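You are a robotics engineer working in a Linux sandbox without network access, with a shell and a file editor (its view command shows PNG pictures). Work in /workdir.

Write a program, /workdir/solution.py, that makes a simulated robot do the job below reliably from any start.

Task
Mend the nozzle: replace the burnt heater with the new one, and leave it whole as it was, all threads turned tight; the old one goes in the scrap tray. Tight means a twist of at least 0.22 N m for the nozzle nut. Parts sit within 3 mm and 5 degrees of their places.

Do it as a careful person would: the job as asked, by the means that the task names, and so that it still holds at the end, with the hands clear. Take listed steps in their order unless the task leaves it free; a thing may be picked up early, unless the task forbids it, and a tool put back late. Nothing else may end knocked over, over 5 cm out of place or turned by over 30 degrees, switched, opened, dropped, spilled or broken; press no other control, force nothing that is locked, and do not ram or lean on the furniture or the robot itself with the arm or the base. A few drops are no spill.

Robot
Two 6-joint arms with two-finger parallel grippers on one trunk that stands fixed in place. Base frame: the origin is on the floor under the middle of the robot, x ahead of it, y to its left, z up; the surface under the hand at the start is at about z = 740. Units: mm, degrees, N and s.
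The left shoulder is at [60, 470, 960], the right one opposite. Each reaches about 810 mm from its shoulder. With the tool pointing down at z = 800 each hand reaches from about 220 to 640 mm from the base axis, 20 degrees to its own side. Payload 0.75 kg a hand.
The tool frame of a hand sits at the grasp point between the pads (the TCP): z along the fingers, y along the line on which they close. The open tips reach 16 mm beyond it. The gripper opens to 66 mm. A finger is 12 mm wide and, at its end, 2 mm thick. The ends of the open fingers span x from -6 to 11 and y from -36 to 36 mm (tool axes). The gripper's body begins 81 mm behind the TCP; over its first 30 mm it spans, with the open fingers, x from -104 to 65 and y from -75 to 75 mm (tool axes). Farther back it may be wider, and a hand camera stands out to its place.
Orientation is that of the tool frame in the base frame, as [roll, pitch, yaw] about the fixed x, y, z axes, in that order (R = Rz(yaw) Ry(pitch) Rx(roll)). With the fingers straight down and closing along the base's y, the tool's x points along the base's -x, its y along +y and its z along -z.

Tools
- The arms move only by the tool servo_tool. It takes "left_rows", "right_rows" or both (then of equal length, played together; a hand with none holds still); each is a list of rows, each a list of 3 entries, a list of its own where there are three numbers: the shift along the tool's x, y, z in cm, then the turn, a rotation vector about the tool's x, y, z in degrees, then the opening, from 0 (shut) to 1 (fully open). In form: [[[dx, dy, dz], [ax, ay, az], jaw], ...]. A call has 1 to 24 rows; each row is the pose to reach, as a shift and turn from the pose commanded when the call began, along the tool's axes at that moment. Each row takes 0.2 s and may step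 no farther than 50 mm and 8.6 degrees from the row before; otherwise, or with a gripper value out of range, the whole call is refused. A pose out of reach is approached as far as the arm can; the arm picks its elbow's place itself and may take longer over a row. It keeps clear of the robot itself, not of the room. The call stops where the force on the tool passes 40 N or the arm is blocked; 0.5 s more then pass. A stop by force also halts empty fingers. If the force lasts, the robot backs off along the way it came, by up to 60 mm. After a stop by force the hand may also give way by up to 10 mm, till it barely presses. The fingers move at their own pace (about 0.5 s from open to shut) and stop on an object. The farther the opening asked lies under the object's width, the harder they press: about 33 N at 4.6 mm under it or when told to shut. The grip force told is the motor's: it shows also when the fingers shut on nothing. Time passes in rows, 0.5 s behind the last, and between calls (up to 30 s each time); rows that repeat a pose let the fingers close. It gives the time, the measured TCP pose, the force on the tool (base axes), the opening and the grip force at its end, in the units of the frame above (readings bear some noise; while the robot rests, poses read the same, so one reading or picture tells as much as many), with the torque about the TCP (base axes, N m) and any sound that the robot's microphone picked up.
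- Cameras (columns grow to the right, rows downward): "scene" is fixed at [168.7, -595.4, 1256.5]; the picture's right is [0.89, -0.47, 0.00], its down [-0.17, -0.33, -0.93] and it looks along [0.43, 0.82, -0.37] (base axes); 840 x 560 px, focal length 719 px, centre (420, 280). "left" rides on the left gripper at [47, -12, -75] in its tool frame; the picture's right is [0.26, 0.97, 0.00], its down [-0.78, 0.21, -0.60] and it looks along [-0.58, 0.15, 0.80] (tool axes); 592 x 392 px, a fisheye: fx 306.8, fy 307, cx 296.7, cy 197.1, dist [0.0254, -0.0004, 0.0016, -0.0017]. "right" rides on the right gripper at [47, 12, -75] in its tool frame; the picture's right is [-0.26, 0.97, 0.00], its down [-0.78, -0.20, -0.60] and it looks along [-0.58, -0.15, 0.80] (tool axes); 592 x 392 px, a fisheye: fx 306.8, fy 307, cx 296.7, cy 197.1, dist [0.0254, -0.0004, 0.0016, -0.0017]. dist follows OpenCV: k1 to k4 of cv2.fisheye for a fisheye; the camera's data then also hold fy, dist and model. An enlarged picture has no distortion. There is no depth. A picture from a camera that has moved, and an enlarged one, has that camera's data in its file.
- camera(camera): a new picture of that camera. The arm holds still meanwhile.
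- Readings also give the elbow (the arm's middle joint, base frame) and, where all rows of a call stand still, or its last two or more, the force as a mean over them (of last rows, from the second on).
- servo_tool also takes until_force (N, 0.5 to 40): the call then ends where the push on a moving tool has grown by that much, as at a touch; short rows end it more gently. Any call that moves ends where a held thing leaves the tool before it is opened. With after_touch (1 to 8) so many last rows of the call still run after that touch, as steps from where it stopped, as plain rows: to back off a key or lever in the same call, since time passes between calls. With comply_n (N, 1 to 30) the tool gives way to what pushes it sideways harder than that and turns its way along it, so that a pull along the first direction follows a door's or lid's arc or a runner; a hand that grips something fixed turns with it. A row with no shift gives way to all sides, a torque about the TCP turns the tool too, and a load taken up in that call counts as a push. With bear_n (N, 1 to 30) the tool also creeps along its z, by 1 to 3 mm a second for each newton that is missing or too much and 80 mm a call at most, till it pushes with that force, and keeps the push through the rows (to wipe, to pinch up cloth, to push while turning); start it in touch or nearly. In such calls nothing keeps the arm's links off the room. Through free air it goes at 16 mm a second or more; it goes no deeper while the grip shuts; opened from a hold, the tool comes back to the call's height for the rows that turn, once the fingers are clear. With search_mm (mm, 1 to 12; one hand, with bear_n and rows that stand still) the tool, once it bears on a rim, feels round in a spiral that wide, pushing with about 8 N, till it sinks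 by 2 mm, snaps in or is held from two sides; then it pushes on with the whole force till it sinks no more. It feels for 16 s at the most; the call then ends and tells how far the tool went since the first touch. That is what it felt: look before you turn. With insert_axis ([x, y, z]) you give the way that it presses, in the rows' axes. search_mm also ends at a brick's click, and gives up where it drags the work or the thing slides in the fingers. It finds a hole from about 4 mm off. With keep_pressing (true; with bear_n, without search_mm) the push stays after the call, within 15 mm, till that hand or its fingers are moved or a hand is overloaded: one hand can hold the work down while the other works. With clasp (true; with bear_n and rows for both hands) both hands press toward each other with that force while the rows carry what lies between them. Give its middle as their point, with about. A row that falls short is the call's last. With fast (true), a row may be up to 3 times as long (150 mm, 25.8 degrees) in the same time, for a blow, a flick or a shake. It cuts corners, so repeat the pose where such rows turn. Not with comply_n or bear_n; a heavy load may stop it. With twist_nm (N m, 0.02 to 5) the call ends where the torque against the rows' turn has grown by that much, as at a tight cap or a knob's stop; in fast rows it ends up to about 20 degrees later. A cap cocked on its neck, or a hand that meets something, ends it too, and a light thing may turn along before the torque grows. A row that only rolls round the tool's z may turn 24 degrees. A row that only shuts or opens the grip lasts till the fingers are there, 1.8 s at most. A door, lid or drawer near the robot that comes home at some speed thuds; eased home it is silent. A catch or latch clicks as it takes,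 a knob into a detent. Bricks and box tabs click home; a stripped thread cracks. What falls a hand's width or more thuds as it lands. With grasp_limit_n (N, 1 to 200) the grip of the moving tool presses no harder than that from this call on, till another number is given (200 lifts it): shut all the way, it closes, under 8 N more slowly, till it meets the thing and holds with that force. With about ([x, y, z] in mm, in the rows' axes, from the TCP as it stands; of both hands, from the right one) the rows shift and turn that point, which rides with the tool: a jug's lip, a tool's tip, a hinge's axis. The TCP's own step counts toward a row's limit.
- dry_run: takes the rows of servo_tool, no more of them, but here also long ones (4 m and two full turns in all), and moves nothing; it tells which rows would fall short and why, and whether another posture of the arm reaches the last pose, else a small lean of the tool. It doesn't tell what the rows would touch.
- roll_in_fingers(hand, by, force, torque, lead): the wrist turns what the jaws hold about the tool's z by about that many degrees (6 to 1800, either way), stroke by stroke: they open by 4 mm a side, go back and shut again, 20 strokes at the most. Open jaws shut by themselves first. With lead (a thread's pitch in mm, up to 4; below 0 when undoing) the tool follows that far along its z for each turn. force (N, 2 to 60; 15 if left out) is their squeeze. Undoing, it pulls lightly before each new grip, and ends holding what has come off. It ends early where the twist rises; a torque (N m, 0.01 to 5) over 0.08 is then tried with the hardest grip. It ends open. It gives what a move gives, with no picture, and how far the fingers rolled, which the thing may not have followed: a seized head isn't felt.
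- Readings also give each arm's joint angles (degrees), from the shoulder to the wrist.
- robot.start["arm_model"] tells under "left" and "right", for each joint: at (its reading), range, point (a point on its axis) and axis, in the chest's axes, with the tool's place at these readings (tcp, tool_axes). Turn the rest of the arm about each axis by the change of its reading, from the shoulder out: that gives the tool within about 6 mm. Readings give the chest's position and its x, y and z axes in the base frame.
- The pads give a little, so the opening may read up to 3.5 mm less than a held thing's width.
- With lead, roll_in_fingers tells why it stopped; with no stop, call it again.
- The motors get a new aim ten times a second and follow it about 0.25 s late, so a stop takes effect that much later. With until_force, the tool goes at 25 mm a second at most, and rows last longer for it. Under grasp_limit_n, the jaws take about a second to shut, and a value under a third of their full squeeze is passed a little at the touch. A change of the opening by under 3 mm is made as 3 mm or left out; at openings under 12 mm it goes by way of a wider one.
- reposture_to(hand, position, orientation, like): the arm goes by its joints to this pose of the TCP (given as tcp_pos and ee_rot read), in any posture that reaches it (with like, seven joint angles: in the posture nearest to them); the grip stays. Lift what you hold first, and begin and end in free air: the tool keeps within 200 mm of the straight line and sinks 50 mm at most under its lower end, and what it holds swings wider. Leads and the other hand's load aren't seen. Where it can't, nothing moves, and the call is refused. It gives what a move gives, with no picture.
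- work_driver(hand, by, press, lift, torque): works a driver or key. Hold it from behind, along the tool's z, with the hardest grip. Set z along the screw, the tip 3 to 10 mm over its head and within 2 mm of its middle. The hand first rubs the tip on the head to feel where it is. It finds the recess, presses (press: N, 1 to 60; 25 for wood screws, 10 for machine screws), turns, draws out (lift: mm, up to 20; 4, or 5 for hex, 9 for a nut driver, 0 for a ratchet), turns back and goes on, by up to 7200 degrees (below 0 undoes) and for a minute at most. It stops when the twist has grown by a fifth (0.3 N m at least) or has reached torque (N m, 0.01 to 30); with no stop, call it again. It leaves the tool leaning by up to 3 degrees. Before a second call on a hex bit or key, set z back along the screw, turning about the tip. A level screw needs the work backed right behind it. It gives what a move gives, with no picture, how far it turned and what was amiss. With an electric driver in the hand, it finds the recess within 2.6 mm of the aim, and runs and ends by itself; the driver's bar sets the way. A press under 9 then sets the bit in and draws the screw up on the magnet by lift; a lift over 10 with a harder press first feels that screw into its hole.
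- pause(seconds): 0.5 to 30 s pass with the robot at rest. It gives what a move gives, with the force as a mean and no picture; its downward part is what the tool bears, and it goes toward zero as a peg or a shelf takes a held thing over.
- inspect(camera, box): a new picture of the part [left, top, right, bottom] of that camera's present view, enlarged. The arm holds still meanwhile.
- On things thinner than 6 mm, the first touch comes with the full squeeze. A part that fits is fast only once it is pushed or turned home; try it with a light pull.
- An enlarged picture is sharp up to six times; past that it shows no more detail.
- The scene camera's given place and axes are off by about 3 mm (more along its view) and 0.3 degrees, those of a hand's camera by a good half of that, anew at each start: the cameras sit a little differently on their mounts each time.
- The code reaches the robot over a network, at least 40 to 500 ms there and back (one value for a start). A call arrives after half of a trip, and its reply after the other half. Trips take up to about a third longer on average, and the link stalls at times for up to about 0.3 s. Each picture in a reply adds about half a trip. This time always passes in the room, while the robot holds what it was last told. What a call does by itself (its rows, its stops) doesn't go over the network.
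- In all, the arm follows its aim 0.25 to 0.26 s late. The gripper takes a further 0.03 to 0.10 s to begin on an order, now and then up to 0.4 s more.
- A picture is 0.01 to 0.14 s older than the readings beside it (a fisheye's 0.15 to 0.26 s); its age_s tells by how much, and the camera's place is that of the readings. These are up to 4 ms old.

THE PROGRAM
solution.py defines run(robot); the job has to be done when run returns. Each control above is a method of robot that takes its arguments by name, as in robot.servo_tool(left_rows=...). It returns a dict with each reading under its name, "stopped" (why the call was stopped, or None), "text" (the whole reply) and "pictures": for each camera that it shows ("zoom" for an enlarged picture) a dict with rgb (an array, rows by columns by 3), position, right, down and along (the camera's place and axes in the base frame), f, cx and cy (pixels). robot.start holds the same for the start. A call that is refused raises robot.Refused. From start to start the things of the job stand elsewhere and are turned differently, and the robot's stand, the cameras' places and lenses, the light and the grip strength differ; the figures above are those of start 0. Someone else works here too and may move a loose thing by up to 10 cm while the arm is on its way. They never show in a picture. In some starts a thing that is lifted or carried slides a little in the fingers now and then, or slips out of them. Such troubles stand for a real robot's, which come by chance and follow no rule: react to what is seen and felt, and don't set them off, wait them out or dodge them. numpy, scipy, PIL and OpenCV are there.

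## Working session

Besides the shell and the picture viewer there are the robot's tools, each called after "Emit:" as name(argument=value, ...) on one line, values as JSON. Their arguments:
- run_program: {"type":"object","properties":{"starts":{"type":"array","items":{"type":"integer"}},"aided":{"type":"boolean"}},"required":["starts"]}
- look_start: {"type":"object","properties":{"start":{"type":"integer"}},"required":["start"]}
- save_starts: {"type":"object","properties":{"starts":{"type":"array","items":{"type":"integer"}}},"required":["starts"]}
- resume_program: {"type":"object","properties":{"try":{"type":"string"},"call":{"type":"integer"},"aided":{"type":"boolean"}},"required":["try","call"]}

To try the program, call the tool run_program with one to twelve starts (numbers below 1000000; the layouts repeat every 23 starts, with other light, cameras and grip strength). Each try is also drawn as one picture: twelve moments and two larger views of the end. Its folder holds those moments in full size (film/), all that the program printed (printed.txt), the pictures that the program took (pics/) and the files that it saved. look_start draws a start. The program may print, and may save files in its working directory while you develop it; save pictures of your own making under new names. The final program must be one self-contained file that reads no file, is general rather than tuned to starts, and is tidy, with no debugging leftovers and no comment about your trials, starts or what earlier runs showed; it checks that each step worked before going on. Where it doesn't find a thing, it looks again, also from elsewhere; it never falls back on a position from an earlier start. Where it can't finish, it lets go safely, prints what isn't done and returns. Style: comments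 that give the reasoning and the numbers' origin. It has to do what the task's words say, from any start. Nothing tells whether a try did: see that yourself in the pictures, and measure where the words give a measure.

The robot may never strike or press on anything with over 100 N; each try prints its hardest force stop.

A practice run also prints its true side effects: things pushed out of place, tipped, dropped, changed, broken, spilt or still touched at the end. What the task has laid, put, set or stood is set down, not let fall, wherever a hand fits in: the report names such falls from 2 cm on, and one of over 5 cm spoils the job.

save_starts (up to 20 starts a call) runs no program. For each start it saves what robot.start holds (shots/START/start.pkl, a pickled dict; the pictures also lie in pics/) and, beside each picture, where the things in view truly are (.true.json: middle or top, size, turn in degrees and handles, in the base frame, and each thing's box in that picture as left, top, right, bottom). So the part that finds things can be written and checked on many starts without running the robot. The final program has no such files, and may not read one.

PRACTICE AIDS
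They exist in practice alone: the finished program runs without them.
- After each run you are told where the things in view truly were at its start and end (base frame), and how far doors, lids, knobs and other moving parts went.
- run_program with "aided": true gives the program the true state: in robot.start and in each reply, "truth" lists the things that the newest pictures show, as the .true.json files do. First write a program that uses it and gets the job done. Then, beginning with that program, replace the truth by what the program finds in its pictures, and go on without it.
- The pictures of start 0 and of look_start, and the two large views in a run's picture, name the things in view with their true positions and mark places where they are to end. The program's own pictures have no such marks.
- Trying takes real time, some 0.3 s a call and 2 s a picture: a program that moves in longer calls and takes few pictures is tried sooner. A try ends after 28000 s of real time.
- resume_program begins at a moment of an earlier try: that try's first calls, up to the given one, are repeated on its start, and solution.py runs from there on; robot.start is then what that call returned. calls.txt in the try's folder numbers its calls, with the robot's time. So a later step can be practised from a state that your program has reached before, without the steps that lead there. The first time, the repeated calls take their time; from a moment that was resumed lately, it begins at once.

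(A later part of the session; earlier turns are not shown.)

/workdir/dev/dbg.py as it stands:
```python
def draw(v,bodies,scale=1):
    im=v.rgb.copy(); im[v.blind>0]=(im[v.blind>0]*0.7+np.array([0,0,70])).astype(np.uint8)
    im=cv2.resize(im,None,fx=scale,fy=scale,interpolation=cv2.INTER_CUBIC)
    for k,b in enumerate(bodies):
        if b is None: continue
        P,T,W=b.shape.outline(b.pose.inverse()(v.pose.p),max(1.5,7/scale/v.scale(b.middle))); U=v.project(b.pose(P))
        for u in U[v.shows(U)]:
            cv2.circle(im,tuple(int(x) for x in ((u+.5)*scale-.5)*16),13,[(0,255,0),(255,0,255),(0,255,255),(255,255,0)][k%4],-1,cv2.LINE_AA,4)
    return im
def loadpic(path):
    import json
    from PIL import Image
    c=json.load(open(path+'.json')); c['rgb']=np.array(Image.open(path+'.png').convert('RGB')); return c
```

```bash
cd /workdir; cat src/d_job.py
```

```text
# ---------------------------------------------------------------- the bench

LIKELY, SURE = 0.3, 0.48  # support for a closer look, and to trust a fit; right fits get 0.55 to 0.85
WHOLE = 0.6  # share of a loose part's outline that has to be in view
RESTING = ((20, 20, 0.3), (0.05, 0.05, 10))  # leeway of a thing that rests on the table
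SEAT = {OLD_HEATER: RING_TOP, NEW_HEATER: RING_TOP, COVER: RING_TOP, NUT: NUT_FREE}
POST_TILT = 15  # lean of the hand at the post: enough for reach, little enough to see the base
DECK = Body(Shape("deck", [Solid((200, 600), 0, 98)]), Pose([-17, 0, TABLE]))  # the robot's own, in front of its trunk


def standing(shape, point):
    return Body(shape, Pose([point[0], point[1], TABLE]))


def lying(shape, point, direction):
    """A part on its side, its top toward a compass direction."""
    body = standing(shape, point).turned(turn(Z, direction) @ turn(Y, 90))
    return body.shifted((shape.radius - shape.height / 2) * Z)


def postures(shape, point):
    """The outlines that a thing at rest on the table can have."""
    if shape.round:
        return [standing(shape, point)] + [lying(shape, point, a) for a in range(0, 180, 15)]
    return [standing(shape, point).turned(turn(Z, a)) for a in range(0, 180, 15)]


def is_upright(body):
    return body.pose.axis[2] > 0.95


def spread(a, b):
    """Distance of two points seen from above."""
    return np.linalg.norm((a - b)[:2])


class Clutter:
    """What stands on the table besides the known things, as far as pictures from above have shown it.

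    A thing also hides the table behind it, so only what no picture shows as bare counts.  Its
    height doesn't show; it is taken to be somewhat over that of the tallest part.
    """
    step, shape = 5, Shape("clutter", [Solid(5, 0, 85)])
    places = MIDDLE + grid(700, step)
    side = round(np.sqrt(len(places)))

    def __init__(self):
        self.seen, self.bare = np.zeros((2, self.side, self.side), bool)
        self.gaps = np.full(self.bare.shape, np.inf)

    def enter(self, view):
        # Far places show too inexactly, and those next to the deck lie in its shadow.
        clear = (np.linalg.norm(self.places - view.pose.p, axis=1) < 650) & (DECK.distance(self.places) > 85)
        pixels = view.project(self.places).reshape(self.side, self.side, 2)
        seen = view.shows(pixels) & clear.reshape(self.side, self.side)
        hits = seen & view.cluttered(pixels, 0.6)  # the edges of shadows are weaker
        # Blurring drops the grain and widens a thing by what two pictures may disagree.
        taken = cv2.GaussianBlur(hits.astype(np.float32), (0, 0), 10 / self.step) > 0.15
        self.seen |= seen
        self.bare |= seen & ~taken
        cells = cv2.distanceTransform((self.bare | ~self.seen).astype(np.uint8), cv2.DIST_L2, 5)
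        self.gaps = self.step * np.minimum(cells, self.side)

    def distance(self, points):
        cells = np.clip(np.round((points - self.places[0]) / self.step).astype(int), 0, self.side - 1)
        return np.maximum(self.gaps[cells[:, 0], cells[:, 1]], points[:, 2] - TABLE - self.shape.height)


class Bench:
    """What is known of the things on the table, and the ways to look at them and move among them."""

    def __init__(self, robot):
        self.robot = robot
        self.arms = [Arm(robot, "left"), Arm(robot, "right")]
        self.arm = None  # the one at work; the other rests
        self.scene_lens, self.scene_error = Camera(robot.start["pictures"]["scene"]), Pose(np.zeros(3))
        self.base = None  # pose of the nozzle's plate
        self.stack = {COVER: RING_TOP, OLD_HEATER: RING_TOP, NUT: NUT_SEAT}
        self.loose, self.clutter = {}, Clutter()
        self.last_place = {}  # where a hand last had or saw a thing
        self.looks = 0  # from above, counted to vary them

    @property
    def nozzle(self):
        hidden = HEATERS if COVER in self.stack else ()
        return Body(nozzle_shape({s: z for s, z in self.stack.items() if s not in hidden}), self.base)

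    def on_post(self, shape, height):
        return Body(shape, Pose(self.base(height * Z)))

    def is_on_post(self, body):
        return spread(body.pose.p, self.base.p) < 15  # the neck keeps any other part 25 mm off

    def bodies(self, but=()):
        known = [DECK, *self.loose.values()] + ([self.nozzle] if self.base else [])
        return [body for body in known if body.shape not in but]

    def obstacles(self, but=()):
        return [self.clutter, *self.bodies(but)]

    def nearest_arm(self, point):
        return min(self.arms, key=lambda arm: spread(arm.shoulder, point))

    # Moving

    def clearance(self, tool):
        """How near the hand at this pose, with its load, comes to the table and the known things."""
        hulls = [HAND_HULL, *finger_hulls(FULL_OPENING)] + ([self.arm.held.points()] if self.arm.held else [])
        points = tool(np.concatenate(hulls))
        return min([points[:, 2].min() - TABLE] + [body.distance(points).min() for body in self.obstacles()])

    def travel(self, goal):
        """Go up, across by the joints and down, as high as the things on the way ask for.

        Longer ways are high enough for a load to clear unknown things as tall as the parts.
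        Known ones are passed at 22 mm, since the shoulder's friction alone is worth 20 mm at the hand.
        """
        if not self.arm.in_step:
            self.arm.get_in_step()
        arm, start = self.arm, self.arm.pose
        if row_count(start, goal, 30) < 3:
            return arm.move(goal)
        lowest = TABLE + (140 if spread(start.p, goal.p) > 150 else 0)
        for height in np.clip(max(start.p[2], goal.p[2]), lowest, TABLE + 250) + np.arange(0, 260, 20):
            up, over = (pose.shifted(max(0, height - pose.p[2]) * Z) for pose in (start, goal))
            first, last = arm.aim(up), arm.aim(over)
            count = max(row_count(up, over, 30), int(np.abs(last - first).max() / 4))
            across = [first + share * (last - first) for share in eased(count)]
            if all(self.clearance(arm.as_true(arm.pose_at(joints))) > 22 for joints in across):
                return arm.follow(arm.line(start, up, 30) + across + arm.line(over, goal, 30))
        raise Trouble("there is no free way for the hand")

    def rest(self):
        """Draw the hand back and up, clear of the work, the other arm and the scene camera's view."""
        heading = -62 * np.sign(self.arm.shoulder[1])
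        self.travel(Pose(self.arm.shoulder + turn(Z, heading) @ [300, 0, 120], hand_turn(heading, 0)))

    def use(self, arm):
        if arm is not self.arm:
            self.rest()
            self.arm, arm.in_step = arm, False  # a stop of one arm resets the command of both
        if self.base and not arm.calibrated:
            self.view_nozzle()

    def stand_off(self, point, short, height, tilt):
        """Bring the hand to a look-out short of a point.

        At such heights it reaches from 260 to 500 mm from its shoulder; the farther it must stay, the more it leans.
        """
        heading, away = self.arm.heading(point), spread(point, self.arm.shoulder)
        radius = np.clip(away - short, 260, 500)
        tilt = np.clip(tilt + np.degrees(np.arctan2(away - short - radius, height + 150)), -10, 25)
        place = self.arm.shoulder + turn(Z, heading) @ X * radius
        self.travel(Pose([*place[:2], TABLE + height], hand_turn(heading, tilt)))

    # Looking

    def scene(self, points=None, margin=0.0):
        """A picture by the scene camera, enlarged to these points if any."""
        if points is None:
            picture = self.robot.camera(camera="scene")["pictures"]["scene"]
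        else:
            box = self.scene_lens.moved(self.scene_error).box(points, margin)
            picture = self.robot.inspect(camera="scene", box=box)["pictures"]["zoom"]
        return View(picture).moved(self.scene_error)

    def look_down(self, place, aside):
        """Bring a hand's camera over a place, each time to another side of it.

        So what misled or hid behind a finger once doesn't again.  Steps by the golden angle never repeat.
        """
        self.looks += 1
        if spread(place, self.arm.shoulder) > 680:
            self.use(self.nearest_arm(place))
        self.stand_off(place + aside * turn(Z, 137 * self.looks) @ X, 60, 300, -10)

    def outlooks(self, around=None):
        """Bring one camera after another to bear on the table; yields the way to take its pictures."""
        near = [] if around is None else [around] * 3
        for place in near + [None] + [MIDDLE + [x, y, 0] for y in (120, -120, 400, -400) for x in (-130, 130)]:
            with another_try():
                if place is None:
                    self.rest()
                else:
                    self.look_down(place, 70)
                yield self.scene if place is None else self.arm.view

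    def sight(self, look, body, slack, leeway, variants=()):
        """Fit a body that is within `slack` mm of its supposed place, in an enlarged picture."""
        view = look(body.points(), slack + 6)
        away = np.linalg.norm(body.middle - view.pose.p)
        nearer = [other for other in self.loose.values()
                  if other.shape not in (body.shape, TRAY) and np.linalg.norm(other.middle - view.pose.p) < away]
        if self.arm.held:
            nearer.append(self.arm.load())
        view = view.masked([hull for other in nearer for hull in other.hulls(1.5)])
        spacing = np.clip(slack / 6, 1.5, 4)
        guesses = [body] + sweep(view, [body, *variants], slack, spacing, 3 + len(variants) // 4)
        return view, *best_fit(view, guesses, spacing, leeway, WHOLE if body.shape.round else 0.3)

    def examine(self, look, body, slack):
        """Fit a loose thing.

        A cover or nut is taken to be the other way round where that is better by 0.12, more than the ratings scatter.
        """
        turned = [body.turned(turn(Z, a)) for a in (-8, 8)]
        if body.shape is TRAY:  # held to the table: its inner edges would pass for the outer ones from farther off
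            down = (TABLE - body.pose.p[2]) * Z
            return self.sight(look, body.shifted(down), 25, RESTING, [other.shifted(down) for other in turned])[1:]
        leeway, variants = ((20, 20, 3), (2, 2, 10)), [body.shifted(z * Z) for z in (-8, 8)]
        view, seen, support = self.sight(look, body, slack, leeway, variants + ([] if is_upright(body) else turned))
        if seen and body.shape in (COVER, NUT):
            other, rating = best_fit(view, [seen.flipped()], 1.5, leeway, WHOLE)
            if other and rating + rate_ends(view, other) > support + rate_ends(view, seen) + 0.12:
                seen, support = other, rating
        return seen, support

    def find_nozzle(self):
        """The round stem is found first, whatever the plate's turn; then the plate."""
        whole = nozzle_shape({COVER: RING_TOP, NUT: NUT_SEAT}, coloured=True)
        for look in self.outlooks():
            view = look()
            stems = sweep(view, [standing(Shape("stem", whole.solids[2:]), MIDDLE)], 450, 5)
            guesses = [best for stem in stems for best in shortlist(
                view, [Body(whole, stem.pose).turned(turn(Z, a)) for a in range(-90, 90, 10)], grid(8, 4), 4, 1)]
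            seen, support = best_fit(view, guesses, 3, RESTING if look == self.scene else (20, 6))
            if support > SURE:
                return Pose([*seen.pose.p[:2], TABLE], turn(Z, bearing(seen.pose.R @ X)))
        raise Trouble("the nozzle was not found")

    def holds_up(self, seen, support):
        """Whether a fit is good and could be true.

        A part can't be inside another thing, and lies on the table or the nozzle's plate, give or take 14 mm.
        """
        if not seen or not seen.shape.round:
            return support > LIKELY
        return (support > SURE and -14 < seen.points()[:, 2].min() - TABLE < 24
                and all(other.distance(seen.middle[None])[0] > 10 for other in self.bodies([seen.shape, TRAY])))

    def search(self, look, shape):
        """Fits of a loose thing, the best first; each patch of its size and colour is enlarged.

        A lying part shows little more than two straight edges, as print does too, so it needs table round it.
        """
        known = [hull for body in self.bodies([shape, TRAY, DECK.shape])
                 for hull in body.hulls(1.5)[body.shape.name == "nozzle":]]  # a part may rest on the plate
        view, finds = look().masked(known), []
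        for place in view.patches(shape):
            if not view.masked([hull for seen, _ in finds for hull in seen.hulls(4)]).shows(view.project(place)):
                continue
            first, *others = postures(shape, place)
            slack = max(0.1 * np.linalg.norm(place - view.pose.p), 0.6 * shape.radius)
            _, rough, support = self.sight(lambda *box: look(*box).masked(known), first, slack, RESTING, others)
            if support > LIKELY and (is_upright(rough) or view.table_round(rough) > 0.45):
                seen, support = self.examine(look, rough, 8)
                if self.holds_up(seen, support):
                    finds.append((seen, support))
        return [seen for seen, _ in sorted(finds, key=lambda find: -find[1])]

    def find(self, look, shape):
        """Enter a loose thing if a camera shows it; a part has to bear a second look from above."""
        for seen in self.search(look, shape):
            if shape is not TRAY:
                self.look_down(seen.middle, 25)
                seen, support = self.examine(self.arm.view, seen, 30)
                if not self.holds_up(seen, support):
                    continue
            self.loose[shape] = seen
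            return True
        return False

    def find_on_post(self, shape, low, high):
        """Enter a part in the stack if it shows on the post with its foot between these heights."""
        part = self.on_post(shape, low)
        view = self.arm.view(np.r_[part.points(), self.on_post(shape, high).points()], 6)
        raised = [part.shifted(z * Z) for z in np.arange(0, high - low + 1, 1.5)]
        guesses = shortlist(view, raised, grid(1.5, 1.5), 1.5, 4)
        seen, support = best_fit(view, guesses, 1.5, ((0.3, 0.3, 10), 0.3))
        self.stack.pop(shape, None)
        self.last_place[shape] = part.middle
        if support > SURE - 0.06:  # the post fills the opening, so fewer edges match
            self.stack[shape] = seen.pose.p[2] - TABLE
        note("on post", shape.name, self.stack.get(shape))
        return shape in self.stack

    def find_upright(self, shape):
        """Enter a part in the stack if it has slid down the post, however far."""
        self.view_nozzle()
        return self.find_on_post(shape, SEAT[shape] - 6, COLLAR_TOP + 2)

    def find_askew(self, shape):
        """Enter a part among the loose ones if it has fallen on the tip and hangs there like a hat on a peg."""
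        self.use(self.nearest_arm(self.base.p))
        self.view_nozzle()
        hung = [Body(shape, Pose(self.base((COLLAR_TOP + z) * Z), turn(Z, way) @ turn(Y, lean)))
                for z in (-4, 3, 10) for lean in range(15, 76, 15) for way in range(0, 360, 30)]
        view = self.arm.view(np.concatenate([body.points() for body in hung]), 6)
        seen, support = best_fit(view, shortlist(view, hung, grid(8, 2), 2, 8), 2, (8, 15), WHOLE)
        note("askew", shape.name, support)
        if support > SURE and self.is_on_post(seen):
            self.loose[shape] = seen
        return shape in self.loose

    def locate(self, shape):
        """Where a thing is; a missing one is searched for, in the likeliest places first."""
        if shape not in self.stack and shape not in self.loose:
            last = self.last_place.get(shape)
            at_nozzle = last is not None and spread(last, self.base.p) < 60
            if not (at_nozzle and self.find_upright(shape)
                    or any(self.find(look, shape) for look in self.outlooks(last))
                    or at_nozzle and self.find_askew(shape)):
                raise Missing(f"the {shape.name} was not found")
        return self.on_post(shape, self.stack[shape]) if shape in self.stack else self.loose[shape]

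    def view_nozzle(self):
        self.stand_off(self.base.p, 75, 215, POST_TILT)
        self.calibrate()

    def calibrate(self, close=False):
        """Look at the nozzle and put any difference down to the arm's readings.

        close: the hand has moved little since the last look, so only its position is corrected.
        """
        arm, nozzle = self.arm, self.nozzle
        # Ever wider searches; the last covers a camera that is 6 degrees off at half a metre.
        tries = [(4, (3, 0.05))] * close + [(6, (5, 0.5)), (16, (20, 2))] * arm.calibrated + [(55, (20, 8))]
        variants = [nozzle.shifted(z * Z).turned(turn(Z, a)) for z in (-14, 0, 14) for a in (-4, 0, 4)]
        for slack, leeway in tries:
            _, seen, support = self.sight(arm.view, nozzle, slack, leeway, variants if slack > 20 else [])
            if support > LIKELY and slack > 20:  # a first rough fit is followed by a sharper picture
                _, seen, support = self.sight(arm.view, seen, 6, leeway)
            if support > SURE:
                return arm.correct(nozzle.pose @ seen.pose.inverse())
        raise Trouble("the hand's camera does not show the nozzle as it should be")

    def fit_load(self, view, bodies, swings=range(-12, 13, 3), spacing=1.25):
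        """Fit the held part, trying these poses swung between the pads and slid along them by up to 15 mm."""
        tool = self.arm.pose
        swung = [Body(body.shape, body.pose.turned(turn(tool.R @ Y, a), tool.p)) for body in bodies for a in swings]
        slides = grid(15, spacing, tool.R @ X, tool.axis)
        # The camera's mount is up to 2 mm off, so even a centred part can show to one side.
        guesses = [guess for y in (-1.6, 0, 1.6)
                   for guess in shortlist(view, swung, slides + y * tool.R @ Y, spacing, 2)]
        return best_fit(view, bodies[:1] + guesses, 1.2, (5, 5), WHOLE - 0.05)  # the fingers hide a little more

    def measure_load(self):
        """See how the part sits in the fingers.

        If it isn't near where it was, every way in which the pads can still hold it is tried in the whole picture.
        """
        arm, load = self.arm, self.arm.load()
        if not arm.holds():
            raise Trouble(f"the fingers are {arm.opening:.0f} mm apart and don't hold the {load.shape.name}")
        seen, support = self.fit_load(arm.view(load.points(), 11), [load])
        if support < SURE:
            centred = load.shifted(arm.pose.p - load.middle)
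            slid = [centred.shifted(share * load.shape.height * load.pose.axis) for share in np.linspace(-0.6, 0.6, 5)]
            rough = self.fit_load(arm.view(), slid, range(-60, 61, 5), 2.5)[0] or load
            seen, support = self.fit_load(arm.view(rough.points(), 11), [rough])
        if support < SURE:
            raise Trouble(f"the {load.shape.name} does not show in the fingers as it should")
        arm.held = Body(load.shape, arm.pose.inverse() @ seen.pose)

    def chart(self, place):
        """Look at the table round a place and enter the clutter; returns the picture."""
        self.stand_off(place, 60, 300, -10)
        view = self.arm.view().masked(self.arm.load().hulls(3) if self.arm.held else [])
        self.clutter.enter(view.masked([hull for body in self.bodies([DECK.shape]) for hull in body.hulls(20)]))
        return view

    def chart_table(self, last_arm):
        for arm in sorted(self.arms, key=lambda arm: arm is last_arm):
            self.use(arm)
            for share in (0.8, 0.4):
                self.chart(np.array([400, share * arm.shoulder[1], TABLE]))

    def spots(self, shape, middle):
        """Bare places on the table round a point, the handiest first.

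        A place needs 70 mm to the known things, for the open hand, and 42 mm of plain table in a
        picture, for the unknown ones.  The fingers hide some places, so it may take several looks.
        """
        def cost(place):  # near its shoulder an arm works with a stretched wrist and lands less surely
            return spread(place, middle) + 2 * max(0, 400 - spread(place, self.nearest_arm(place).shoulder))

        places = middle + grid(200, 25)
        room = np.min([body.distance(places + 5 * Z) for body in self.bodies([shape])], axis=0)
        unseen, bare = sorted(places[room > 70], key=cost), []
        for _ in range(4):
            if unseen and len(bare) < 15:
                view = self.chart(unseen[0])
                bare += [place for place in unseen if view.is_bare(place, 42)]
                unseen = [place for place in unseen[1:] if not view.shows(view.project(place + grid(30, 30))).all()]
        return sorted({tuple(place): place for place in bare}.values(), key=cost)
```

```bash
cd /workdir; sed -n 1,280p src/e_steps.py
```

```text
# ---------------------------------------------------------------- moving the parts

GRIP_HEIGHT = {NUT: 21.0, COVER: 43.0, NEW_HEATER: 40.0, OLD_HEATER: 40.0}  # the tips reach 17 mm lower
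APPROACH = 75.0  # from this far back along the fingers the camera sees all of a part
OVER_TIP = TIP_TOP + 14
CLEARANCE = 10.0
MARGINS = (CLEARANCE, 2.0, -9.0)  # where there is no such room, the fingers may come closer, at last even touch
# Heights of its foot at which a part meets a wider step of the nozzle.  The cover's second one
# is where its narrow top, 64 mm over its foot, meets the thread.
NARROWS = {NEW_HEATER: (THREAD_TOP, POST_TOP), COVER: (RING_TOP + NEW_HEATER.height, THREAD_TOP - 64),
           NUT: (COLLAR_TOP, THREAD_TOP)}
# Offsets (outward, sideways) for tries at such a step.  Pressing drives the hand outward, so inward comes first.
PECKS = ((-0.2, 0), (-0.9, 0), (-0.2, 1), (-0.2, -1), (0.8, 0), (-1.8, 0), (-1, 1.6), (-1, -1.6), (1, 1.4), (1, -1.4))


def backed(tool, distance=APPROACH):
    return tool.shifted(-distance * tool.axis)


def across(heading):
    """The level line on which the fingers close when the hand faces a compass heading."""
    return turn(Z, heading) @ Y


def tool_for(body, held, line):
    """The tool pose that puts a held part at a body's place, with the fingers closing about along a line."""
    axis = body.pose.axis
    level = swing(held.pose.axis, axis)
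    now, wanted = np.cross(level @ Y, axis), np.cross(line, axis)
    level = turn(axis, np.degrees(np.arctan2(np.cross(now, wanted) @ axis, now @ wanted))) @ level
    return Pose(body.pose.p - level @ held.pose.p, level)


def gripped(shape, tilt):
    """A standing part in the tool frame, as a hand that leans by `tilt` takes it."""
    return Body(shape, Pose(GRIP_HEIGHT[shape] * Z, hand_turn(0, tilt)).inverse())


def grips(body, steepest):
    """Ways to take a part, the best first.

    The gripper's body lets the hand lean by about 50 degrees near the table.  So a grip at about
    45 degrees to a part's axis can set a lying one up or lay an upturned one down, and a grip
    across the axis can turn a lying one round.  These grips use the fingers' ends, to clear the table.
    """
    shape = body.shape
    tilts = [*range(POST_TILT, steepest + 1, 10)] + [0, -15] * (steepest > POST_TILT)
    from_top = [gripped(shape, tilt) for tilt in tilts if body.pose.axis[2] > 0.4]
    if is_upright(body):
        return from_top
    tilts = (-42, 50, 90, -90, 70, -70, 110, -110) * bool(body.pose.axis[2] > -0.7) + (-132, 140, 130)
    tools = [Pose(shape.height * (0.5 + 0.15 * np.cos(np.radians(tilt))) * Z, hand_turn(0, tilt)) for tilt in tilts]
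    return from_top + [Body(shape, backed(tool, 10).inverse()) for tool in tools]


def open_for(shape):
    """An opening that leaves 11 mm a side: room for the soft arm to stray while it comes down."""
    return 2 * shape.radius + 22


Carry = collections.namedtuple("Carry", "arm body grip line goal")


class Handling(Bench):
    """Taking, carrying and putting down the round parts."""

    # Planning

    def yard(self, arm):
        """Where an arm puts parts down meanwhile: a hand's width short of the nozzle, and within easy reach."""
        short = max(150, spread(self.base.p, arm.shoulder) - 520)
        return self.base.p - short * turn(Z, arm.heading(self.base.p)) @ X

    def is_in_tray(self, body):
        tray = self.loose.get(TRAY)
        return bool(tray) and (np.abs(tray.pose.inverse()(body.middle)[:2]) < TRAY.solids[0].half - 10).all()

    def rise(self, body):
        """How far a part goes straight up from its place before it is free."""
        return TABLE + OVER_TIP - body.pose.p[2] if self.is_on_post(body) else 45

    def has_room(self, tool, body, margin):
        """Whether the hand keeps clear; the fingers may enter what the part stands on or in."""
        fingers, hand = tool(np.concatenate(finger_hulls(open_for(body.shape)))), tool(HAND_HULL)
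        for other in self.obstacles([body.shape]):
            own = (other.shape is TRAY and self.is_in_tray(body)
                   or other.shape.name == "nozzle" and self.is_on_post(body))
            if other.distance(hand).min() < max(margin, 2) or (not own and other.distance(fingers).min() < margin):
                return False
        under_part = body.points()[:, 2].min() - fingers[:, 2].min()
        return hand[:, 2].min() > TABLE + max(margin, 2) and under_part < 4.5 - margin / 2

    def line_for(self, arm, body, held, margin):
        """A line for the fingers to close on with which the hand can come, hold the part here and lift it; or None."""
        axis = body.pose.axis
        if abs(axis[2]) < 0.7:
            slopes_of_line = (0, 10, -10, 20, -20)  # more would have the lower finger on the table
            lines = [turn(axis, a) @ across(bearing(axis) + half) for a in slopes_of_line for half in (0, 180)]
        else:
            turns = (0, 15, -15, 30, -30, 50, -50, 75, -75, 100, -100, 130, -130)
            lines = [across(arm.heading(body.middle) + a) for a in turns[:5 if self.is_on_post(body) else None]]
        for line in lines:
            tool = tool_for(body, held, line)
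            poses = (tool, tool.shifted(self.rise(body) * Z), backed(tool))
            if not arm.shuns(tool) and all(arm.reaches(pose, max(0, margin - 2)) and self.has_room(pose, body, margin)
                                           for pose in poses):
                return line
        return None

    def plan(self, body, goals, margin=CLEARANCE, suits=lambda goal: True):
        """One carry to the first goal that suits and allows it, with the best grip; or None."""
        if not goals or (self.is_on_post(goals[0]) and not is_upright(body)):
            return None
        ends = [body, body.flipped()] if body.shape in HEATERS and not is_upright(body) else [body]
        if self.is_on_post(goals[0]):
            arms, steepest = [self.nearest_arm(self.base.p)], POST_TILT
        else:
            arms, steepest = sorted(self.arms, key=lambda arm: arm is not self.arm), 35 if self.is_on_post(body) else 55
        for grip in grips(body, steepest):
            for arm, start in itertools.product(arms, ends):
                line = self.line_for(arm, start, grip, margin)
                for goal in [] if line is None else goals:
                    if self.line_for(arm, goal, grip, CLEARANCE) is not None and suits(goal):
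                        return Carry(arm, start, grip, line, goal)
        return None

    def next_carry(self, body, goals):
        """A carry to a goal, or else to a place and posture from which the goals are nearer."""
        if not is_upright(body):  # setting it up takes steep grips, which bring the gripper's body down low
            self.chart_table(self.nearest_arm(body.middle))
        direct = self.plan(body, goals)
        if direct:
            return direct
        shape, between_arms = body.shape, self.base.p * [1, 0.3, 1] - 130 * X
        spots = [spot for middle in (self.yard(self.nearest_arm(self.base.p)), between_arms)
                 for spot in self.spots(shape, middle)[:40]]
        stood = [standing(shape, spot) for spot in spots]
        laid = [lying(shape, spot, a) for spot in spots[::4] for a in range(0, 360, 30) if not is_upright(body)]
        leads_to_goal = functools.cache(lambda place: self.plan(place, goals))
        leads_to_standing = functools.cache(lambda place: self.plan(place, stood[::4], CLEARANCE, leads_to_goal))
        for margin in MARGINS:
            carry = (self.plan(body, goals, margin) or self.plan(body, stood, margin, leads_to_goal)
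                     or self.plan(body, laid, margin, leads_to_standing))
            if carry:
                return carry
        self.loose.pop(shape, None)  # the fit may have misled, so it is looked for again
        raise Trouble(f"the {shape.name} is out of reach")

    # Doing

    def confirm(self, body, slack):
        """A loose thing as the hand's camera shows it now."""
        self.loose.pop(body.shape, None)
        seen, support = self.examine(self.arm.view, body, slack)
        if support < (SURE if body.shape.round else LIKELY):
            raise Trouble(f"the {body.shape.name} is not where it was")
        self.loose[body.shape], self.last_place[body.shape] = seen, seen.middle
        if seen.pose.axis @ body.pose.axis < 0.9:
            raise Trouble(f"the {body.shape.name} lies another way round")
        return seen

    def take(self, body, grip, line):
        arm, shape = self.arm, body.shape
        arm.jaw = 1.0
        self.travel(backed(tool_for(body, grip, line)))
        if self.is_on_post(body):
            self.calibrate()
        else:  # it may have been moved, so the last look comes just before the fingers pass its top
            body = self.confirm(body, 30)
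            arm.jaw = open_for(shape) / FULL_OPENING
            arm.move(backed(tool_for(body, grip, line), 52))
            body = self.confirm(body, 8)
        arm.settle(tool_for(body, grip, line), 1.2)
        self.stack.pop(shape, None)
        self.loose.pop(shape, None)
        arm.held = Body(shape, arm.pose.inverse() @ body.pose)
        arm.set_jaw(0, grasp_limit_n=200)
        if not arm.holds():
            raise Trouble(f"the fingers closed to {arm.opening:.0f} mm and missed the {shape.name}")
        self.lift(self.rise(body))

    def lift(self, rise):
        """Go straight up, a short way first, so that a part that is still fast isn't tugged at.

        With a free part the hand stays up to 9 mm under its aim; held fast, it gives by a quarter of the way.
        """
        arm, start, load = self.arm, self.arm.pose, self.arm.load()
        arm.move(start.shifted(24 * Z), pace=8)
        if self.is_on_post(load) and arm.pose.p[2] < start.p[2] + 11:
            self.let_go()
            raise Stuck(f"the {load.shape.name} does not come up")
        arm.move(start.shifted(max(rise, 24) * Z), pace=14)
        self.measure_load()
        if self.is_on_post(arm.load()) and self.rise(arm.load()) > 8:  # it slid and is still round the tip
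            arm.move(arm.pose.shifted(self.rise(arm.load()) * Z), pace=14)

    def let_go(self):
        """Open without a jerk and back off along the fingers; returns the part where it was left."""
        arm = self.arm
        arm.relax()
        left, arm.held = arm.load(), None
        self.last_place[left.shape] = left.middle
        arm.set_jaw(open_for(left.shape) - 4)
        arm.move(backed(arm.pose))
        arm.set_jaw(FULL_OPENING)
        return left

    def aim_at(self, goal):
        for margin in MARGINS:
            line = self.line_for(self.arm, goal, self.arm.held, margin)
            if line is not None:
                return line
        raise Trouble(f"as the {goal.shape.name} sits in the fingers, the hand can't bring it there")

    def stand(self, place):
        """Set the held part down by touch: it rests when the hand stays 4 mm over its aim.

        The last look is from 55 mm up, over the tray's wall.
        """
        arm, line, into_tray = self.arm, self.aim_at(place), self.is_in_tray(place)
        self.travel(tool_for(place.shifted(55 * Z), arm.held, line))
        self.measure_load()
        if into_tray:
            tray = self.loose[TRAY]
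            place = place.shifted((self.confirm(tray, 25).middle - tray.middle) * [1, 1, 0])
        tool = tool_for(place, arm.held, line)
        arm.move(tool.shifted(45 * Z), tool.shifted(14 * Z), pace=10)
        if arm.pose.p[2] > tool.p[2] + 24:
            raise Trouble(f"something is in the way of the {place.shape.name}")
        if not any(arm.press(tool, depth) > 4 - depth for depth in (6, 12, 18, 24)):
            raise Trouble(f"the {place.shape.name} did not meet the table")
        self.confirm(place.shifted(self.let_go().middle - place.middle), 20)
        if into_tray:
            self.confirm(self.loose[TRAY], 25)

    def thread_on(self, seat):
        """Lower the held part over the post, with a fresh aim before each narrow place."""
        arm, shape, line = self.arm, seat.shape, self.aim_at(seat)

        def at(height, offset=(0, 0)):
            aside = offset[0] * np.cross(line, Z) + offset[1] * line
            return tool_for(self.on_post(shape, height).shifted(aside), arm.held, line)

        if arm.held.distance(5 * Z[None])[0] > 0:  # under 11 mm of the fingers' length is left on it
            raise Trouble(f"the {shape.name} has slid to the fingers' ends")
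        self.travel(at(OVER_TIP + 4))
        self.measure_load()
        self.calibrate()
        arm.settle(at(TIP_TOP + 3), 1.5)
        for level in NARROWS[shape]:
            for offset in PECKS:
                if abs(arm.load().pose.p[2] - TABLE - level - 5) > 3:
                    arm.move(at(level + 5), pace=8)
                self.measure_load()
                self.calibrate(close=True)
                arm.settle(at(level + 4, offset), 0.6)
                short = arm.press(at(level, offset), 9)
                note("peck", shape.name, level, offset, short, arm.load().pose.p - self.base.p)
                if short < -3:  # it has sunk past the step
                    break
            else:
                raise Trouble(f"the {shape.name} does not go over the post")
        if arm.pose.p[2] > at(SEAT[shape] + 16).p[2]:
            arm.move(at(SEAT[shape] + 10), pace=10)
        for depth in (7, 14):  # 6 N, then 11 N
            short = arm.press(at(SEAT[shape]), depth)
            note("seat", short)
            if short < 2.5:
                break
        self.let_go()
        self.calibrate()
        self.find_on_post(shape, SEAT[shape] - 6, SEAT[shape] + 24)

    def parking(self, shape):
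        return [standing(shape, spot) for spot in self.spots(shape, self.yard(self.arm))[:15]]

    def set_aside(self, uprights):
        """Set the held part down at one of these places, standing or lying as its seat in the fingers allows."""
```

```bash
cd /workdir; sed -n 280,540p src/e_steps.py
```

```text
        """Set the held part down at one of these places, standing or lying as its seat in the fingers allows."""
        arm, shape = self.arm, self.arm.held.shape
        self.measure_load()
        places = [place for upright in uprights
                  for place in [upright] + [lying(shape, upright.middle, a) for a in range(0, 360, 45)]]
        for margin, place in itertools.product(MARGINS, places):
            if self.line_for(arm, place, arm.held, margin) is not None:
                return self.stand(place)
        raise Trouble(f"the hand can't set the {shape.name} down as it holds it")

    def lower_by_touch(self, spot):
        """Lower the held part, however it hangs, till it or the fingers meet the table."""
        tool = Pose(spot, hand_turn(self.arm.heading(spot), POST_TILT))
        self.travel(tool.shifted(120 * Z))
        for height in range(100, 11, -8):  # from the cover held by its very end down to the bare fingers
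            if self.arm.press(tool.shifted(height * Z), 0) > 7:
                return

    def recover(self):
        """Get the hand empty: after a mishap it may still hold a part, or have lost it."""
        arm = self.arm
        if arm.holds():
            arm.relax()
            arm.move(arm.pose.shifted(max(0, self.rise(arm.load())) * Z), pace=10)
            places = self.parking(arm.held.shape)
            if not places:
                raise Trouble(f"there is no place to set the {arm.held.shape.name} down")
            with another_try():
                self.set_aside(places)
            if arm.holds():
                self.lower_by_touch(places[0].pose.p)
        if arm.held:
            self.let_go()

    def bring(self, shape, places, arrived):
        """Carry a part, in as many stages as it takes, till it is seen to have arrived at one of its places."""
        for _ in range(20):
            with another_try():
                self.recover()
                self.clutter = Clutter()  # a lost part may have been taken for some
                body = self.locate(shape)
                if arrived(body):
                    return
                carry = self.next_carry(body, places(shape))
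                note("bring", shape.name, carry.arm.side, "tilt", angle_between(carry.grip.pose.axis, -Z), "from", body.middle, body.pose.axis, "to", carry.goal.middle, carry.goal.pose.axis)
                self.use(carry.arm)
                self.take(carry.body, carry.grip, carry.line)
                if self.is_on_post(carry.goal):
                    self.thread_on(carry.goal)
                else:
                    self.stand(carry.goal)
        raise Trouble(f"the {shape.name} could not be brought to its place")


# ---------------------------------------------------------------- the job

STROKE = 150.0  # the wrist rolls between minus and plus this
LEAD = PITCH * 2 * STROKE / 360
TURNING_HEIGHT = 23.0  # over the nut's foot; the tips then stay 6 mm clear of the wider cover
# The wrist reads up to 0.08 N m with nothing to turn, which must not count toward the task's 0.22.
# The aim is nearly twice the task's figure; the fingers slip before they could do much more.
ENOUGH_TWIST, AIMED_TWIST = 0.22 + 0.08, 0.46


class Job(Handling):
    nut_shift = np.zeros(3)  # where the fingers feel the nut, against where the camera shows it

    def survey(self):
        for self.arm in sorted(self.arms, key=lambda arm: abs(arm.pose.p[1])):
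            self.rest()
        self.base = self.find_nozzle()
        for shape in (TRAY, NEW_HEATER):
            self.loose.update({shape: seen for seen in self.search(self.scene, shape)[:1] if is_upright(seen)})
        self.use(self.nearest_arm(self.base.p))
        # The arm knows its place better than the scene camera does, so the map is moved to suit it.
        shift = (self.arm.reading.p - self.arm.pose.p) * [1, 1, 0]
        self.base, self.scene_error = self.base.shifted(shift), Pose(shift)
        self.loose = {shape: body.shifted(shift) for shape, body in self.loose.items()}
        self.arm.correct(Pose(shift))
        for shape in (TRAY, NEW_HEATER):  # nothing is taken apart unless these are at hand
            self.last_place[shape] = self.locate(shape).middle

    def nut_tool(self, height):
        grip = Body(NUT, Pose(TURNING_HEIGHT * Z, DOWN).inverse())
        return tool_for(self.on_post(NUT, height).shifted(self.nut_shift), grip, across(self.arm.heading(self.base.p)))

    def feel_nut(self):
        """The shut fingers have drawn the soft arm to the nut's middle along their line; aim there from now on."""
        pose = self.arm.pose
        line = pose.R @ Y * [1, 1, 0]
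        self.nut_shift = np.clip(self.nut_shift + 0.8 * line * (line @ (pose.p - self.base.p - self.nut_shift)), -6, 6)

    def nut_is_on(self):
        self.locate(NUT)
        return NUT in self.stack

    def nut_height(self):
        """Look at the nut from just above it; the hand is then ready to come down on it."""
        self.use(self.nearest_arm(self.base.p))
        self.arm.jaw = 1.0
        self.travel(self.nut_tool(NUT_SEAT + 45))
        for _ in range(2):  # the nut is part of the yardstick, so a surprise asks for a second look
            supposed = self.stack[NUT]
            self.calibrate()
            if not self.find_on_post(NUT, NUT_SEAT - 4, NUT_FREE + 10):
                raise Trouble("the nut does not show on the nozzle")
            if abs(self.stack[NUT] - supposed) < 1:
                break
        return self.stack[NUT]

    def wind_to(self, angle):
        self.arm.set_jaw(2 * NUT.radius + 14)
        self.arm.roll(angle - self.arm.joints(self.arm.command)[5])

    def grip_nut(self, height, angle):
        """Centre the hand on the nut with the wrist at this angle, and shut it."""
        arm, tool, self.stack[NUT] = self.arm, self.nut_tool(height), height
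        self.wind_to(angle)
        arm.settle(tool @ Pose(np.zeros(3), turn(Z, angle - arm.aim(tool)[5])), 1.0)
        arm.set_jaw(0, grasp_limit_n=200)
        note("grip", arm.pose.p - self.base.p, arm.opening, self.nut_shift)
        if abs(arm.opening - (2 * NUT.radius - 1)) > 2.5:
            raise Trouble(f"the fingers closed to {arm.opening:.0f} mm, not on the nut")
        self.feel_nut()

    @contextlib.contextmanager
    def round_nut(self, height):
        """Have the fingers round the nut, and take them off it again whatever happens."""
        try:
            self.arm.settle(self.nut_tool(height + 6), 1.5)
            self.calibrate(close=True)
            yield
        finally:
            self.arm.relax()
            self.wind_to(0)
            self.arm.move(self.nut_tool(NUT_SEAT + 45))

    def undo(self, height):
        """Turn the nut back by what is left of the thread, and by a turn more."""
        with self.round_nut(height):
            for stroke in range(max(2, round((NUT_FREE + PITCH - height) / LEAD + 0.25))):
                self.grip_nut(min(height + stroke * LEAD, NUT_FREE), STROKE)
                self.arm.roll(-2 * STROKE, -LEAD)
                self.feel_nut()
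                note("stroke", stroke, self.arm.pose.p - self.base.p, self.arm.opening, self.arm.twist)

    def unscrew(self):
        """Undo the nut till it is seen to have come up by the thread's length."""
        for _ in range(6):
            with another_try():
                if not self.nut_is_on():
                    return
                height = self.nut_height()
                if height > NUT_FREE - 1.5:
                    return
                self.undo(height)
        raise Trouble("the nut did not come undone")

    def take(self, body, grip, line):
        """A nut that falls back on the thread can catch in it again; then it is undone for the next try."""
        try:
            super().take(body, grip, line)
        except Stuck:
            if body.shape is NUT and self.nut_is_on():
                self.undo(self.nut_height())
            raise

    def tighten(self):
        """Turn on in small steps; the greatest twist that the nut has borne.

        The twist grows by about 0.02 N m a degree and scatters by 0.03, so two readings are averaged.
        """
        arm, most = self.arm, 0.0
        for _ in range(20):
            before = arm.twist
            arm.roll(1.5)
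            note("tighten", arm.twist, arm.joints(arm.reading)[5], arm.joints(arm.command)[5], arm.pose.p - self.base.p, arm.opening)
            most = max(most, -(before + arm.twist) / 2)
            if most > AIMED_TWIST:
                break
        return most

    def run_down(self, height):
        """Screw the nut on till it resists and tighten it, anew if the fingers slip; the twist reached."""
        arm, twists = self.arm, []
        for stroke in range(10):
            self.grip_nut(max(height - stroke * LEAD, NUT_SEAT), -STROKE)
            # 0.14 N m is clear of the wrist's friction, and at 40 degrees a second it stops soon after.
            # The last 30 degrees of the stroke are kept for tightening.
            stopped = arm.roll(2 * STROKE - 30, LEAD, pace=8, twist_nm=0.14)
            self.feel_nut()
            note("stroke", stroke, arm.pose.p - self.base.p, arm.opening, arm.twist, arm.joints(arm.reading)[5], stopped)
            if stopped or -arm.twist > 0.15:
                twists.append(self.tighten())
                if twists[-1] > AIMED_TWIST or sum(twist > ENOUGH_TWIST for twist in twists) == 3:
                    break
        return max(twists, default=0.0)

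    def screw(self):
        """Tighten the nut, and see that it is down on the cover and not just jammed."""
        twist = 0.0
        for _ in range(6):
            with another_try():
                self.fit(NUT)
                height = self.nut_height()
                if height < NUT_SEAT + 1.5 and twist > ENOUGH_TWIST:
                    return
                with self.round_nut(height):
                    twist = self.run_down(height)
        raise Trouble("the nut did not get tight")

    def check_tip(self):
        """The parts were only passed over the tip; see that its cone still stands out of the nut."""
        view, cone = self.arm.view(self.nozzle.points(), 6), self.base(circle_points(2, TIP_TOP - 7, 1)[0])
        if view.pick(view.colour_map("copper"), view.project(cone)).mean() < 0.5:
            raise Trouble("the copper tip does not show in the nut")

    def take_off(self, shape):
        self.bring(shape, self.parking, lambda body: is_upright(body) and not self.is_on_post(body))

    def scrap(self):
        def places(shape):
            tray = self.locate(TRAY).pose
            offsets = sorted(grid(1, 1, 16 * X, 32 * Y), key=np.linalg.norm)  # the open fingers still clear the walls
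            return [standing(shape, tray(offset)).shifted(TRAY_FLOOR * Z) for offset in offsets]

        self.bring(OLD_HEATER, places, lambda body: self.locate(TRAY) and self.is_in_tray(body))

    def fit(self, shape):
        """Put a part on the post; it has to show within 2.5 mm of its seat, where the task allows 3."""
        self.bring(shape, lambda _: [self.on_post(shape, SEAT[shape])],
                   lambda _: self.stack.get(shape, np.inf) < SEAT[shape] + 2.5)

    def steps(self):
        return [("find the things", self.survey),
                ("unscrew the nut", self.unscrew),
                ("take the nut off", lambda: self.take_off(NUT)),
                ("take the cover off", lambda: self.take_off(COVER)),
                ("put the burnt heater in the tray", self.scrap),
                ("fit the new heater", lambda: self.fit(NEW_HEATER)),
                ("fit the cover", lambda: self.fit(COVER)),
                ("put the nut on", lambda: self.fit(NUT)),
                ("tighten the nut", self.screw),
                ("have the tip in its seat", self.check_tip)]


def run(robot):
    job = Job(robot)
    steps = job.steps()
    try:
        while steps:
            steps[0][1]()
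            steps.pop(0)
        print("Done: the heater is replaced and the nut is tight.")
    except (Trouble, robot.Refused) as trouble:
        print(f"Stopped, since {trouble}. Not done: {'; '.join(name for name, _ in steps)}.")
    for _ in range(4):  # whatever happened, a held part is set down and the hand drawn clear
        with another_try():
            job.recover()
            return job.rest()
```

```bash
cd /workdir; cat dev/off.py; cat dev/refit.py; cat dev/hooks.py; ls runs | tail -30; ls runs/030_start247 | head -20; ls runs/030_start247/pics | tail -12
```

```text
"""offline harness"""
import glob, pickle, json, sys
src = ''.join(open(f).read() for f in sorted(glob.glob('/workdir/src/[a-z]_*.py')))
def note(*a): print('NOTE', *a)
exec(compile(src, 'sol', 'exec'))
exec(open('/workdir/dev/dbg.py').read())
np.set_printoptions(precision=2, suppress=True, linewidth=200)
class Fake:
    class Refused(Exception): pass
    def __init__(s, n): s.start = pickle.load(open(f'/workdir/shots/{n}/start.pkl', 'rb'))
def mkjob(n, nozzle, yaw=0):
    job = Job(Fake(n)); job.base = Pose([*nozzle, TABLE], turn(Z, yaw)); job.arm = job.nearest_arm(job.base.p)
    job.loose[TRAY] = standing(TRAY, job.base.p + [70, -240, 0])
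    return job
"""load the saved fits of a run"""
exec(open('/workdir/dev/off.py').read())
import hashlib, os
SHAPES = {s.name: s for s in (NUT, COVER, OLD_HEATER, NEW_HEATER, TRAY)}
def fits(d, want=lambda f: True):
    idx = d + '/md5.pkl'
    if not os.path.exists(idx):
        from PIL import Image
        pickle.dump({hashlib.md5(np.ascontiguousarray(np.asarray(Image.open(p))[..., :3]).tobytes()).hexdigest(): p for p in glob.glob(d + '/pics/*.png')}, open(idx, 'wb'))
    pics = pickle.load(open(idx, 'rb'))
    for p in sorted(glob.glob(d + '/f*.pkl')):
        f = pickle.load(open(p, 'rb'))
        if not want(f) or f['md5'] not in pics: continue
        view = View(loadpic(pics[f['md5']][:-4])); view.pose = Pose(*f['pose']); view.blind = cv2.imdecode(f['blind'], 0)
        shape = SHAPES.get(f['shape'])
        if shape is None:
            solids = []
            for v in f['solids']:
                s = Solid(1, 0, 1); vars(s).update(v); solids.append(s)
            shape = Shape(f['shape'], solids)
        yield p, f, view, shape


# ---- development hooks
import sys, pickle, hashlib
from PIL import Image
np.set_printoptions(precision=2, suppress=True, linewidth=200)
_LOG = open('log.txt', 'w'); _S = dict(n=0, t=0.0, calls=0)
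def _fmt(a): return ' '.join(f'{x:.2f}' if isinstance(x, (float, np.floating)) else str(x) for x in a)
def log(*a): _LOG.write(f"[{_S['t']:.0f}s #{_S['calls']}] " + _fmt(a) + '\n'); _LOG.flush()
def note(*a): log('NOTE', *a)
def angle_between(a, b): return np.degrees(np.arccos(np.clip(a @ b, -1, 1)))
_best_fit = best_fit
def best_fit(view, guesses, slack, leeway, needed=0.3):
    body, support = _best_fit(view, guesses, slack, leeway, needed)
    _S['n'] += 1; who = sys._getframe(1).f_code.co_name + '<' + sys._getframe(2).f_code.co_name
    im = draw(view, [body]); cv2.putText(im, f"{_S['n']} {who} {support:.2f}", (4, 18), 0, .6, (255, 255, 0), 2)
    Image.fromarray(im).save(f"f{_S['n']:03d}.jpg", quality=88)
    if body is not None: log(f"fit f{_S['n']:03d}", who, body.shape.name, float(support), body.pose.p, 'axis', np.degrees(body.pose.axis[:2]), 'share', float(visible_outline(view, body)[3].sum()))
    if body is not None: pickle.dump(dict(md5=hashlib.md5(view.rgb.tobytes()).hexdigest(), pose=(view.pose.p, view.pose.R), blind=cv2.imencode('.png', view.blind)[1], shape=body.shape.name, solids=[vars(x) for x in body.shape.solids], guesses=[(g.pose.p, g.pose.R) for g in guesses], slack=slack, leeway=leeway, needed=needed, who=who, result=(body.pose.p, body.pose.R, support)), open(f"f{_S['n']:03d}.pkl", 'wb'))
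    else: log(f"fit f{_S['n']:03d}", who, None)
    return body, support
_correct = Arm.correct
def correct(self, motion):
    a = self.pose; _correct(self, motion); w = turn(Z, -self.heading(a.p))
    log('  corrected by', w @ (self.pose.p - a.p), w @ rotvec(motion.R), 'error', self.error.p, rotvec(self.error.R))
Arm.correct = correct
_follow = Arm.follow; _DATA = open('lag.txt', 'w')
def follow(self, aims):
    at = self.joints(self.reading); way = np.zeros(6)
    for aim in aims:
        mv = np.abs(aim - at) > STILL; way = np.where(mv, np.sign(aim - at), way); at = np.where(mv, aim, at)
    _follow(self, aims); g = self.pose_at(aims[-1]); w = turn(Z, -self.heading(g.p)); q = self.joints(self.reading)
    who = sys._getframe(2).f_code.co_name + '<' + sys._getframe(3).f_code.co_name
    log('  follow', who, len(aims), 'at', self.pose.p, 'miss', w @ (g.p - self.reading.p), 'way', way.astype(int), 'lag', self.joints(self.command) - q)
    print(who, self.side, self.held.shape.name.replace(' ', '_') if self.held else '-', len(aims), *np.round(np.r_[q, way, self.joints(self.command) - q, w @ (g.p - self.reading.p)], 3), file=_DATA, flush=True)
Arm.follow = follow
_ml = Bench.measure_load
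def measure_load(self):
    arm = self.arm; a = arm.held; _ml(self); h = arm.held
    log('  held', h.pose(GRIP_HEIGHT[h.shape] * Z), 'axis', np.degrees(np.arcsin(h.pose.axis[:2])), 'was', a.pose(GRIP_HEIGHT[h.shape] * Z), np.degrees(np.arcsin(a.pose.axis[:2])), 'opening', arm.opening)
Bench.measure_load = measure_load
class _Spy:
    def __init__(s, robot): s._r = robot
    def __getattr__(s, k):
        f = getattr(s._r, k)
        if k in ('start', 'Refused'): return f
        def g(**kw):
            r = f(**kw); _S['calls'] += 1; _S['t'] = r.get('clock', _S['t'])
            if r.get('stopped'): log('STOPPED', r['stopped'], [l for l in r['text'].split('\n') if 'force' in l or 'opening' in l or 'sound' in l or 'heard' in l])
            elif any(w in r.get('text', '') for w in ('sound', 'heard', 'thud', 'click', 'crack', 'short')): log('TEXT', [l for l in r['text'].split('\n') if any(w in l for w in ('sound', 'heard', 'thud', 'click', 'crack', 'short'))])
            return r
        return g
_run = run
def run(robot):
    _run(_Spy(robot)); log('END')
_enter = Clutter.enter
def enter(self, view):
    _enter(self, view); _S['c'] = _S.get('c', 0) + 1
    pickle.dump(dict(rgb=cv2.imencode('.png', view.rgb)[1], blind=cv2.imencode('.png', view.blind)[1], pose=(view.pose.p, view.pose.R), size=view.size, focal=view.focal, centre=view.centre, fisheye=view.fisheye, first=self.__dict__.setdefault('n', _S['c'])), open(f"c{_S['c']:03d}.pkl", 'wb'))
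    log('chart', _S['c'], 'cells', int((self.gaps == 0).sum()))
Clutter.enter = enter
027_start22
027_start221
027_start224
027_start226
028_start20
029_start205
029_start230
029_start231
029_start232
029_start233
029_start234
029_start235
029_start236
029_start237
029_start238
029_start239
029_start240
030_start241
030_start242
030_start243
030_start244
030_start245
030_start246
030_start247
030_start248
030_start249
030_start250
030_start251
030_start252
031_start249
c001.pkl
c002.pkl
c003.pkl
c004.pkl
c005.pkl
c006.pkl
c007.pkl
c008.pkl
c009.pkl
c010.pkl
c011.pkl
c012.pkl
c013.pkl
c014.pkl
c015.pkl
c016.pkl
c017.pkl
c018.pkl
c019.pkl
c020.pkl
504_zoom.json
504_zoom.png
506_zoom.json
506_zoom.png
507_zoom.json
507_zoom.png
508_zoom.json
508_zoom.png
510_zoom.json
510_zoom.png
511_zoom.json
511_zoom.png
```

```bash
cd /workdir; cat dev/dbg.py; cat dev/e16.py; cat dev/res.py; cat dev/s.sh
```

```text
def draw(v,bodies,scale=1):
    im=v.rgb.copy(); im[v.blind>0]=(im[v.blind>0]*0.7+np.array([0,0,70])).astype(np.uint8)
    im=cv2.resize(im,None,fx=scale,fy=scale,interpolation=cv2.INTER_CUBIC)
    for k,b in enumerate(bodies):
        if b is None: continue
        P,T,W=b.shape.outline(b.pose.inverse()(v.pose.p),max(1.5,7/scale/v.scale(b.middle))); U=v.project(b.pose(P))
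        for u in U[v.shows(U)]:
            cv2.circle(im,tuple(int(x) for x in ((u+.5)*scale-.5)*16),13,[(0,255,0),(255,0,255),(0,255,255),(255,255,0)][k%4],-1,cv2.LINE_AA,4)
    return im
def loadpic(path):
    import json
    from PIL import Image
    c=json.load(open(path+'.json')); c['rgb']=np.array(Image.open(path+'.png').convert('RGB')); return c


# each part is dropped once just over the tip
_C = dict(rng=None, done=set())
_take = Handling.take
def take(self, body, grip, line):
    if _C['rng'] is None: _C['rng'] = np.random.default_rng(int(np.asarray(self.robot.start['pictures']['scene']['rgb']).astype(np.int64).sum()))
    rng = _C['rng']; _take(self, body, grip, line)
    if self.is_on_post(body) and body.shape not in _C['done']:
        _C['done'].add(body.shape); arm = self.arm
        off = rng.uniform(6, 16) * turn(Z, arm.heading(self.base.p) + 180 + rng.uniform(-70, 70)) @ X
        arm.move(arm.pose.shifted(off + rng.uniform(-4, 8) * Z), pace=8)
        note('INJECT drop', body.shape.name, arm.load().pose.p - self.base.p)
        arm.set_jaw(2 * body.shape.radius + 12); arm.set_jaw(0)
        raise Trouble('injected')
Handling.take = take
_steps = Job.steps
Job.steps = lambda self: _steps(self)[:5]


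class _Resumed:
    def __init__(s, robot):
        s._r = robot
        pics = {c: robot.camera(camera=c)['pictures'][c] for c in ('scene', 'left', 'right')}
        model = {'left': {'point': [0, [60, 470, 0]]}, 'right': {'point': [0, [60, -470, 0]]}}
        s.start = {'chest position': [0, 0, 960], 'arm_model': model, **robot.start, **robot.pause(seconds=0.5), 'pictures': pics}
    def __getattr__(s, k): return getattr(s._r, k)
#!/bin/bash
# summary of a batch
cd /workdir
for d in runs/$1_*; do echo "== $d $(grep -c 'NOTE peck' $d/log.txt) pecks; tighten: $(grep 'NOTE tighten' $d/log.txt | awk '{print $5}' | tail -2 | tr '\n' ' ') lowest fits: $(grep -E 'fit f[0-9]+ (sight<calibrate|measure_load|find_on_post)' $d/log.txt | grep -oE ' (nozzle|nut|tube|heater) 0\.[0-9]+' | sort -k2 | head -3 | tr '\n' ' ')"; grep "TROUBLE\|STOPPED\|TEXT" $d/log.txt | grep -v "twist\|torque\|NOTE TROUBLE.*held thing" | cut -c1-130; done
```

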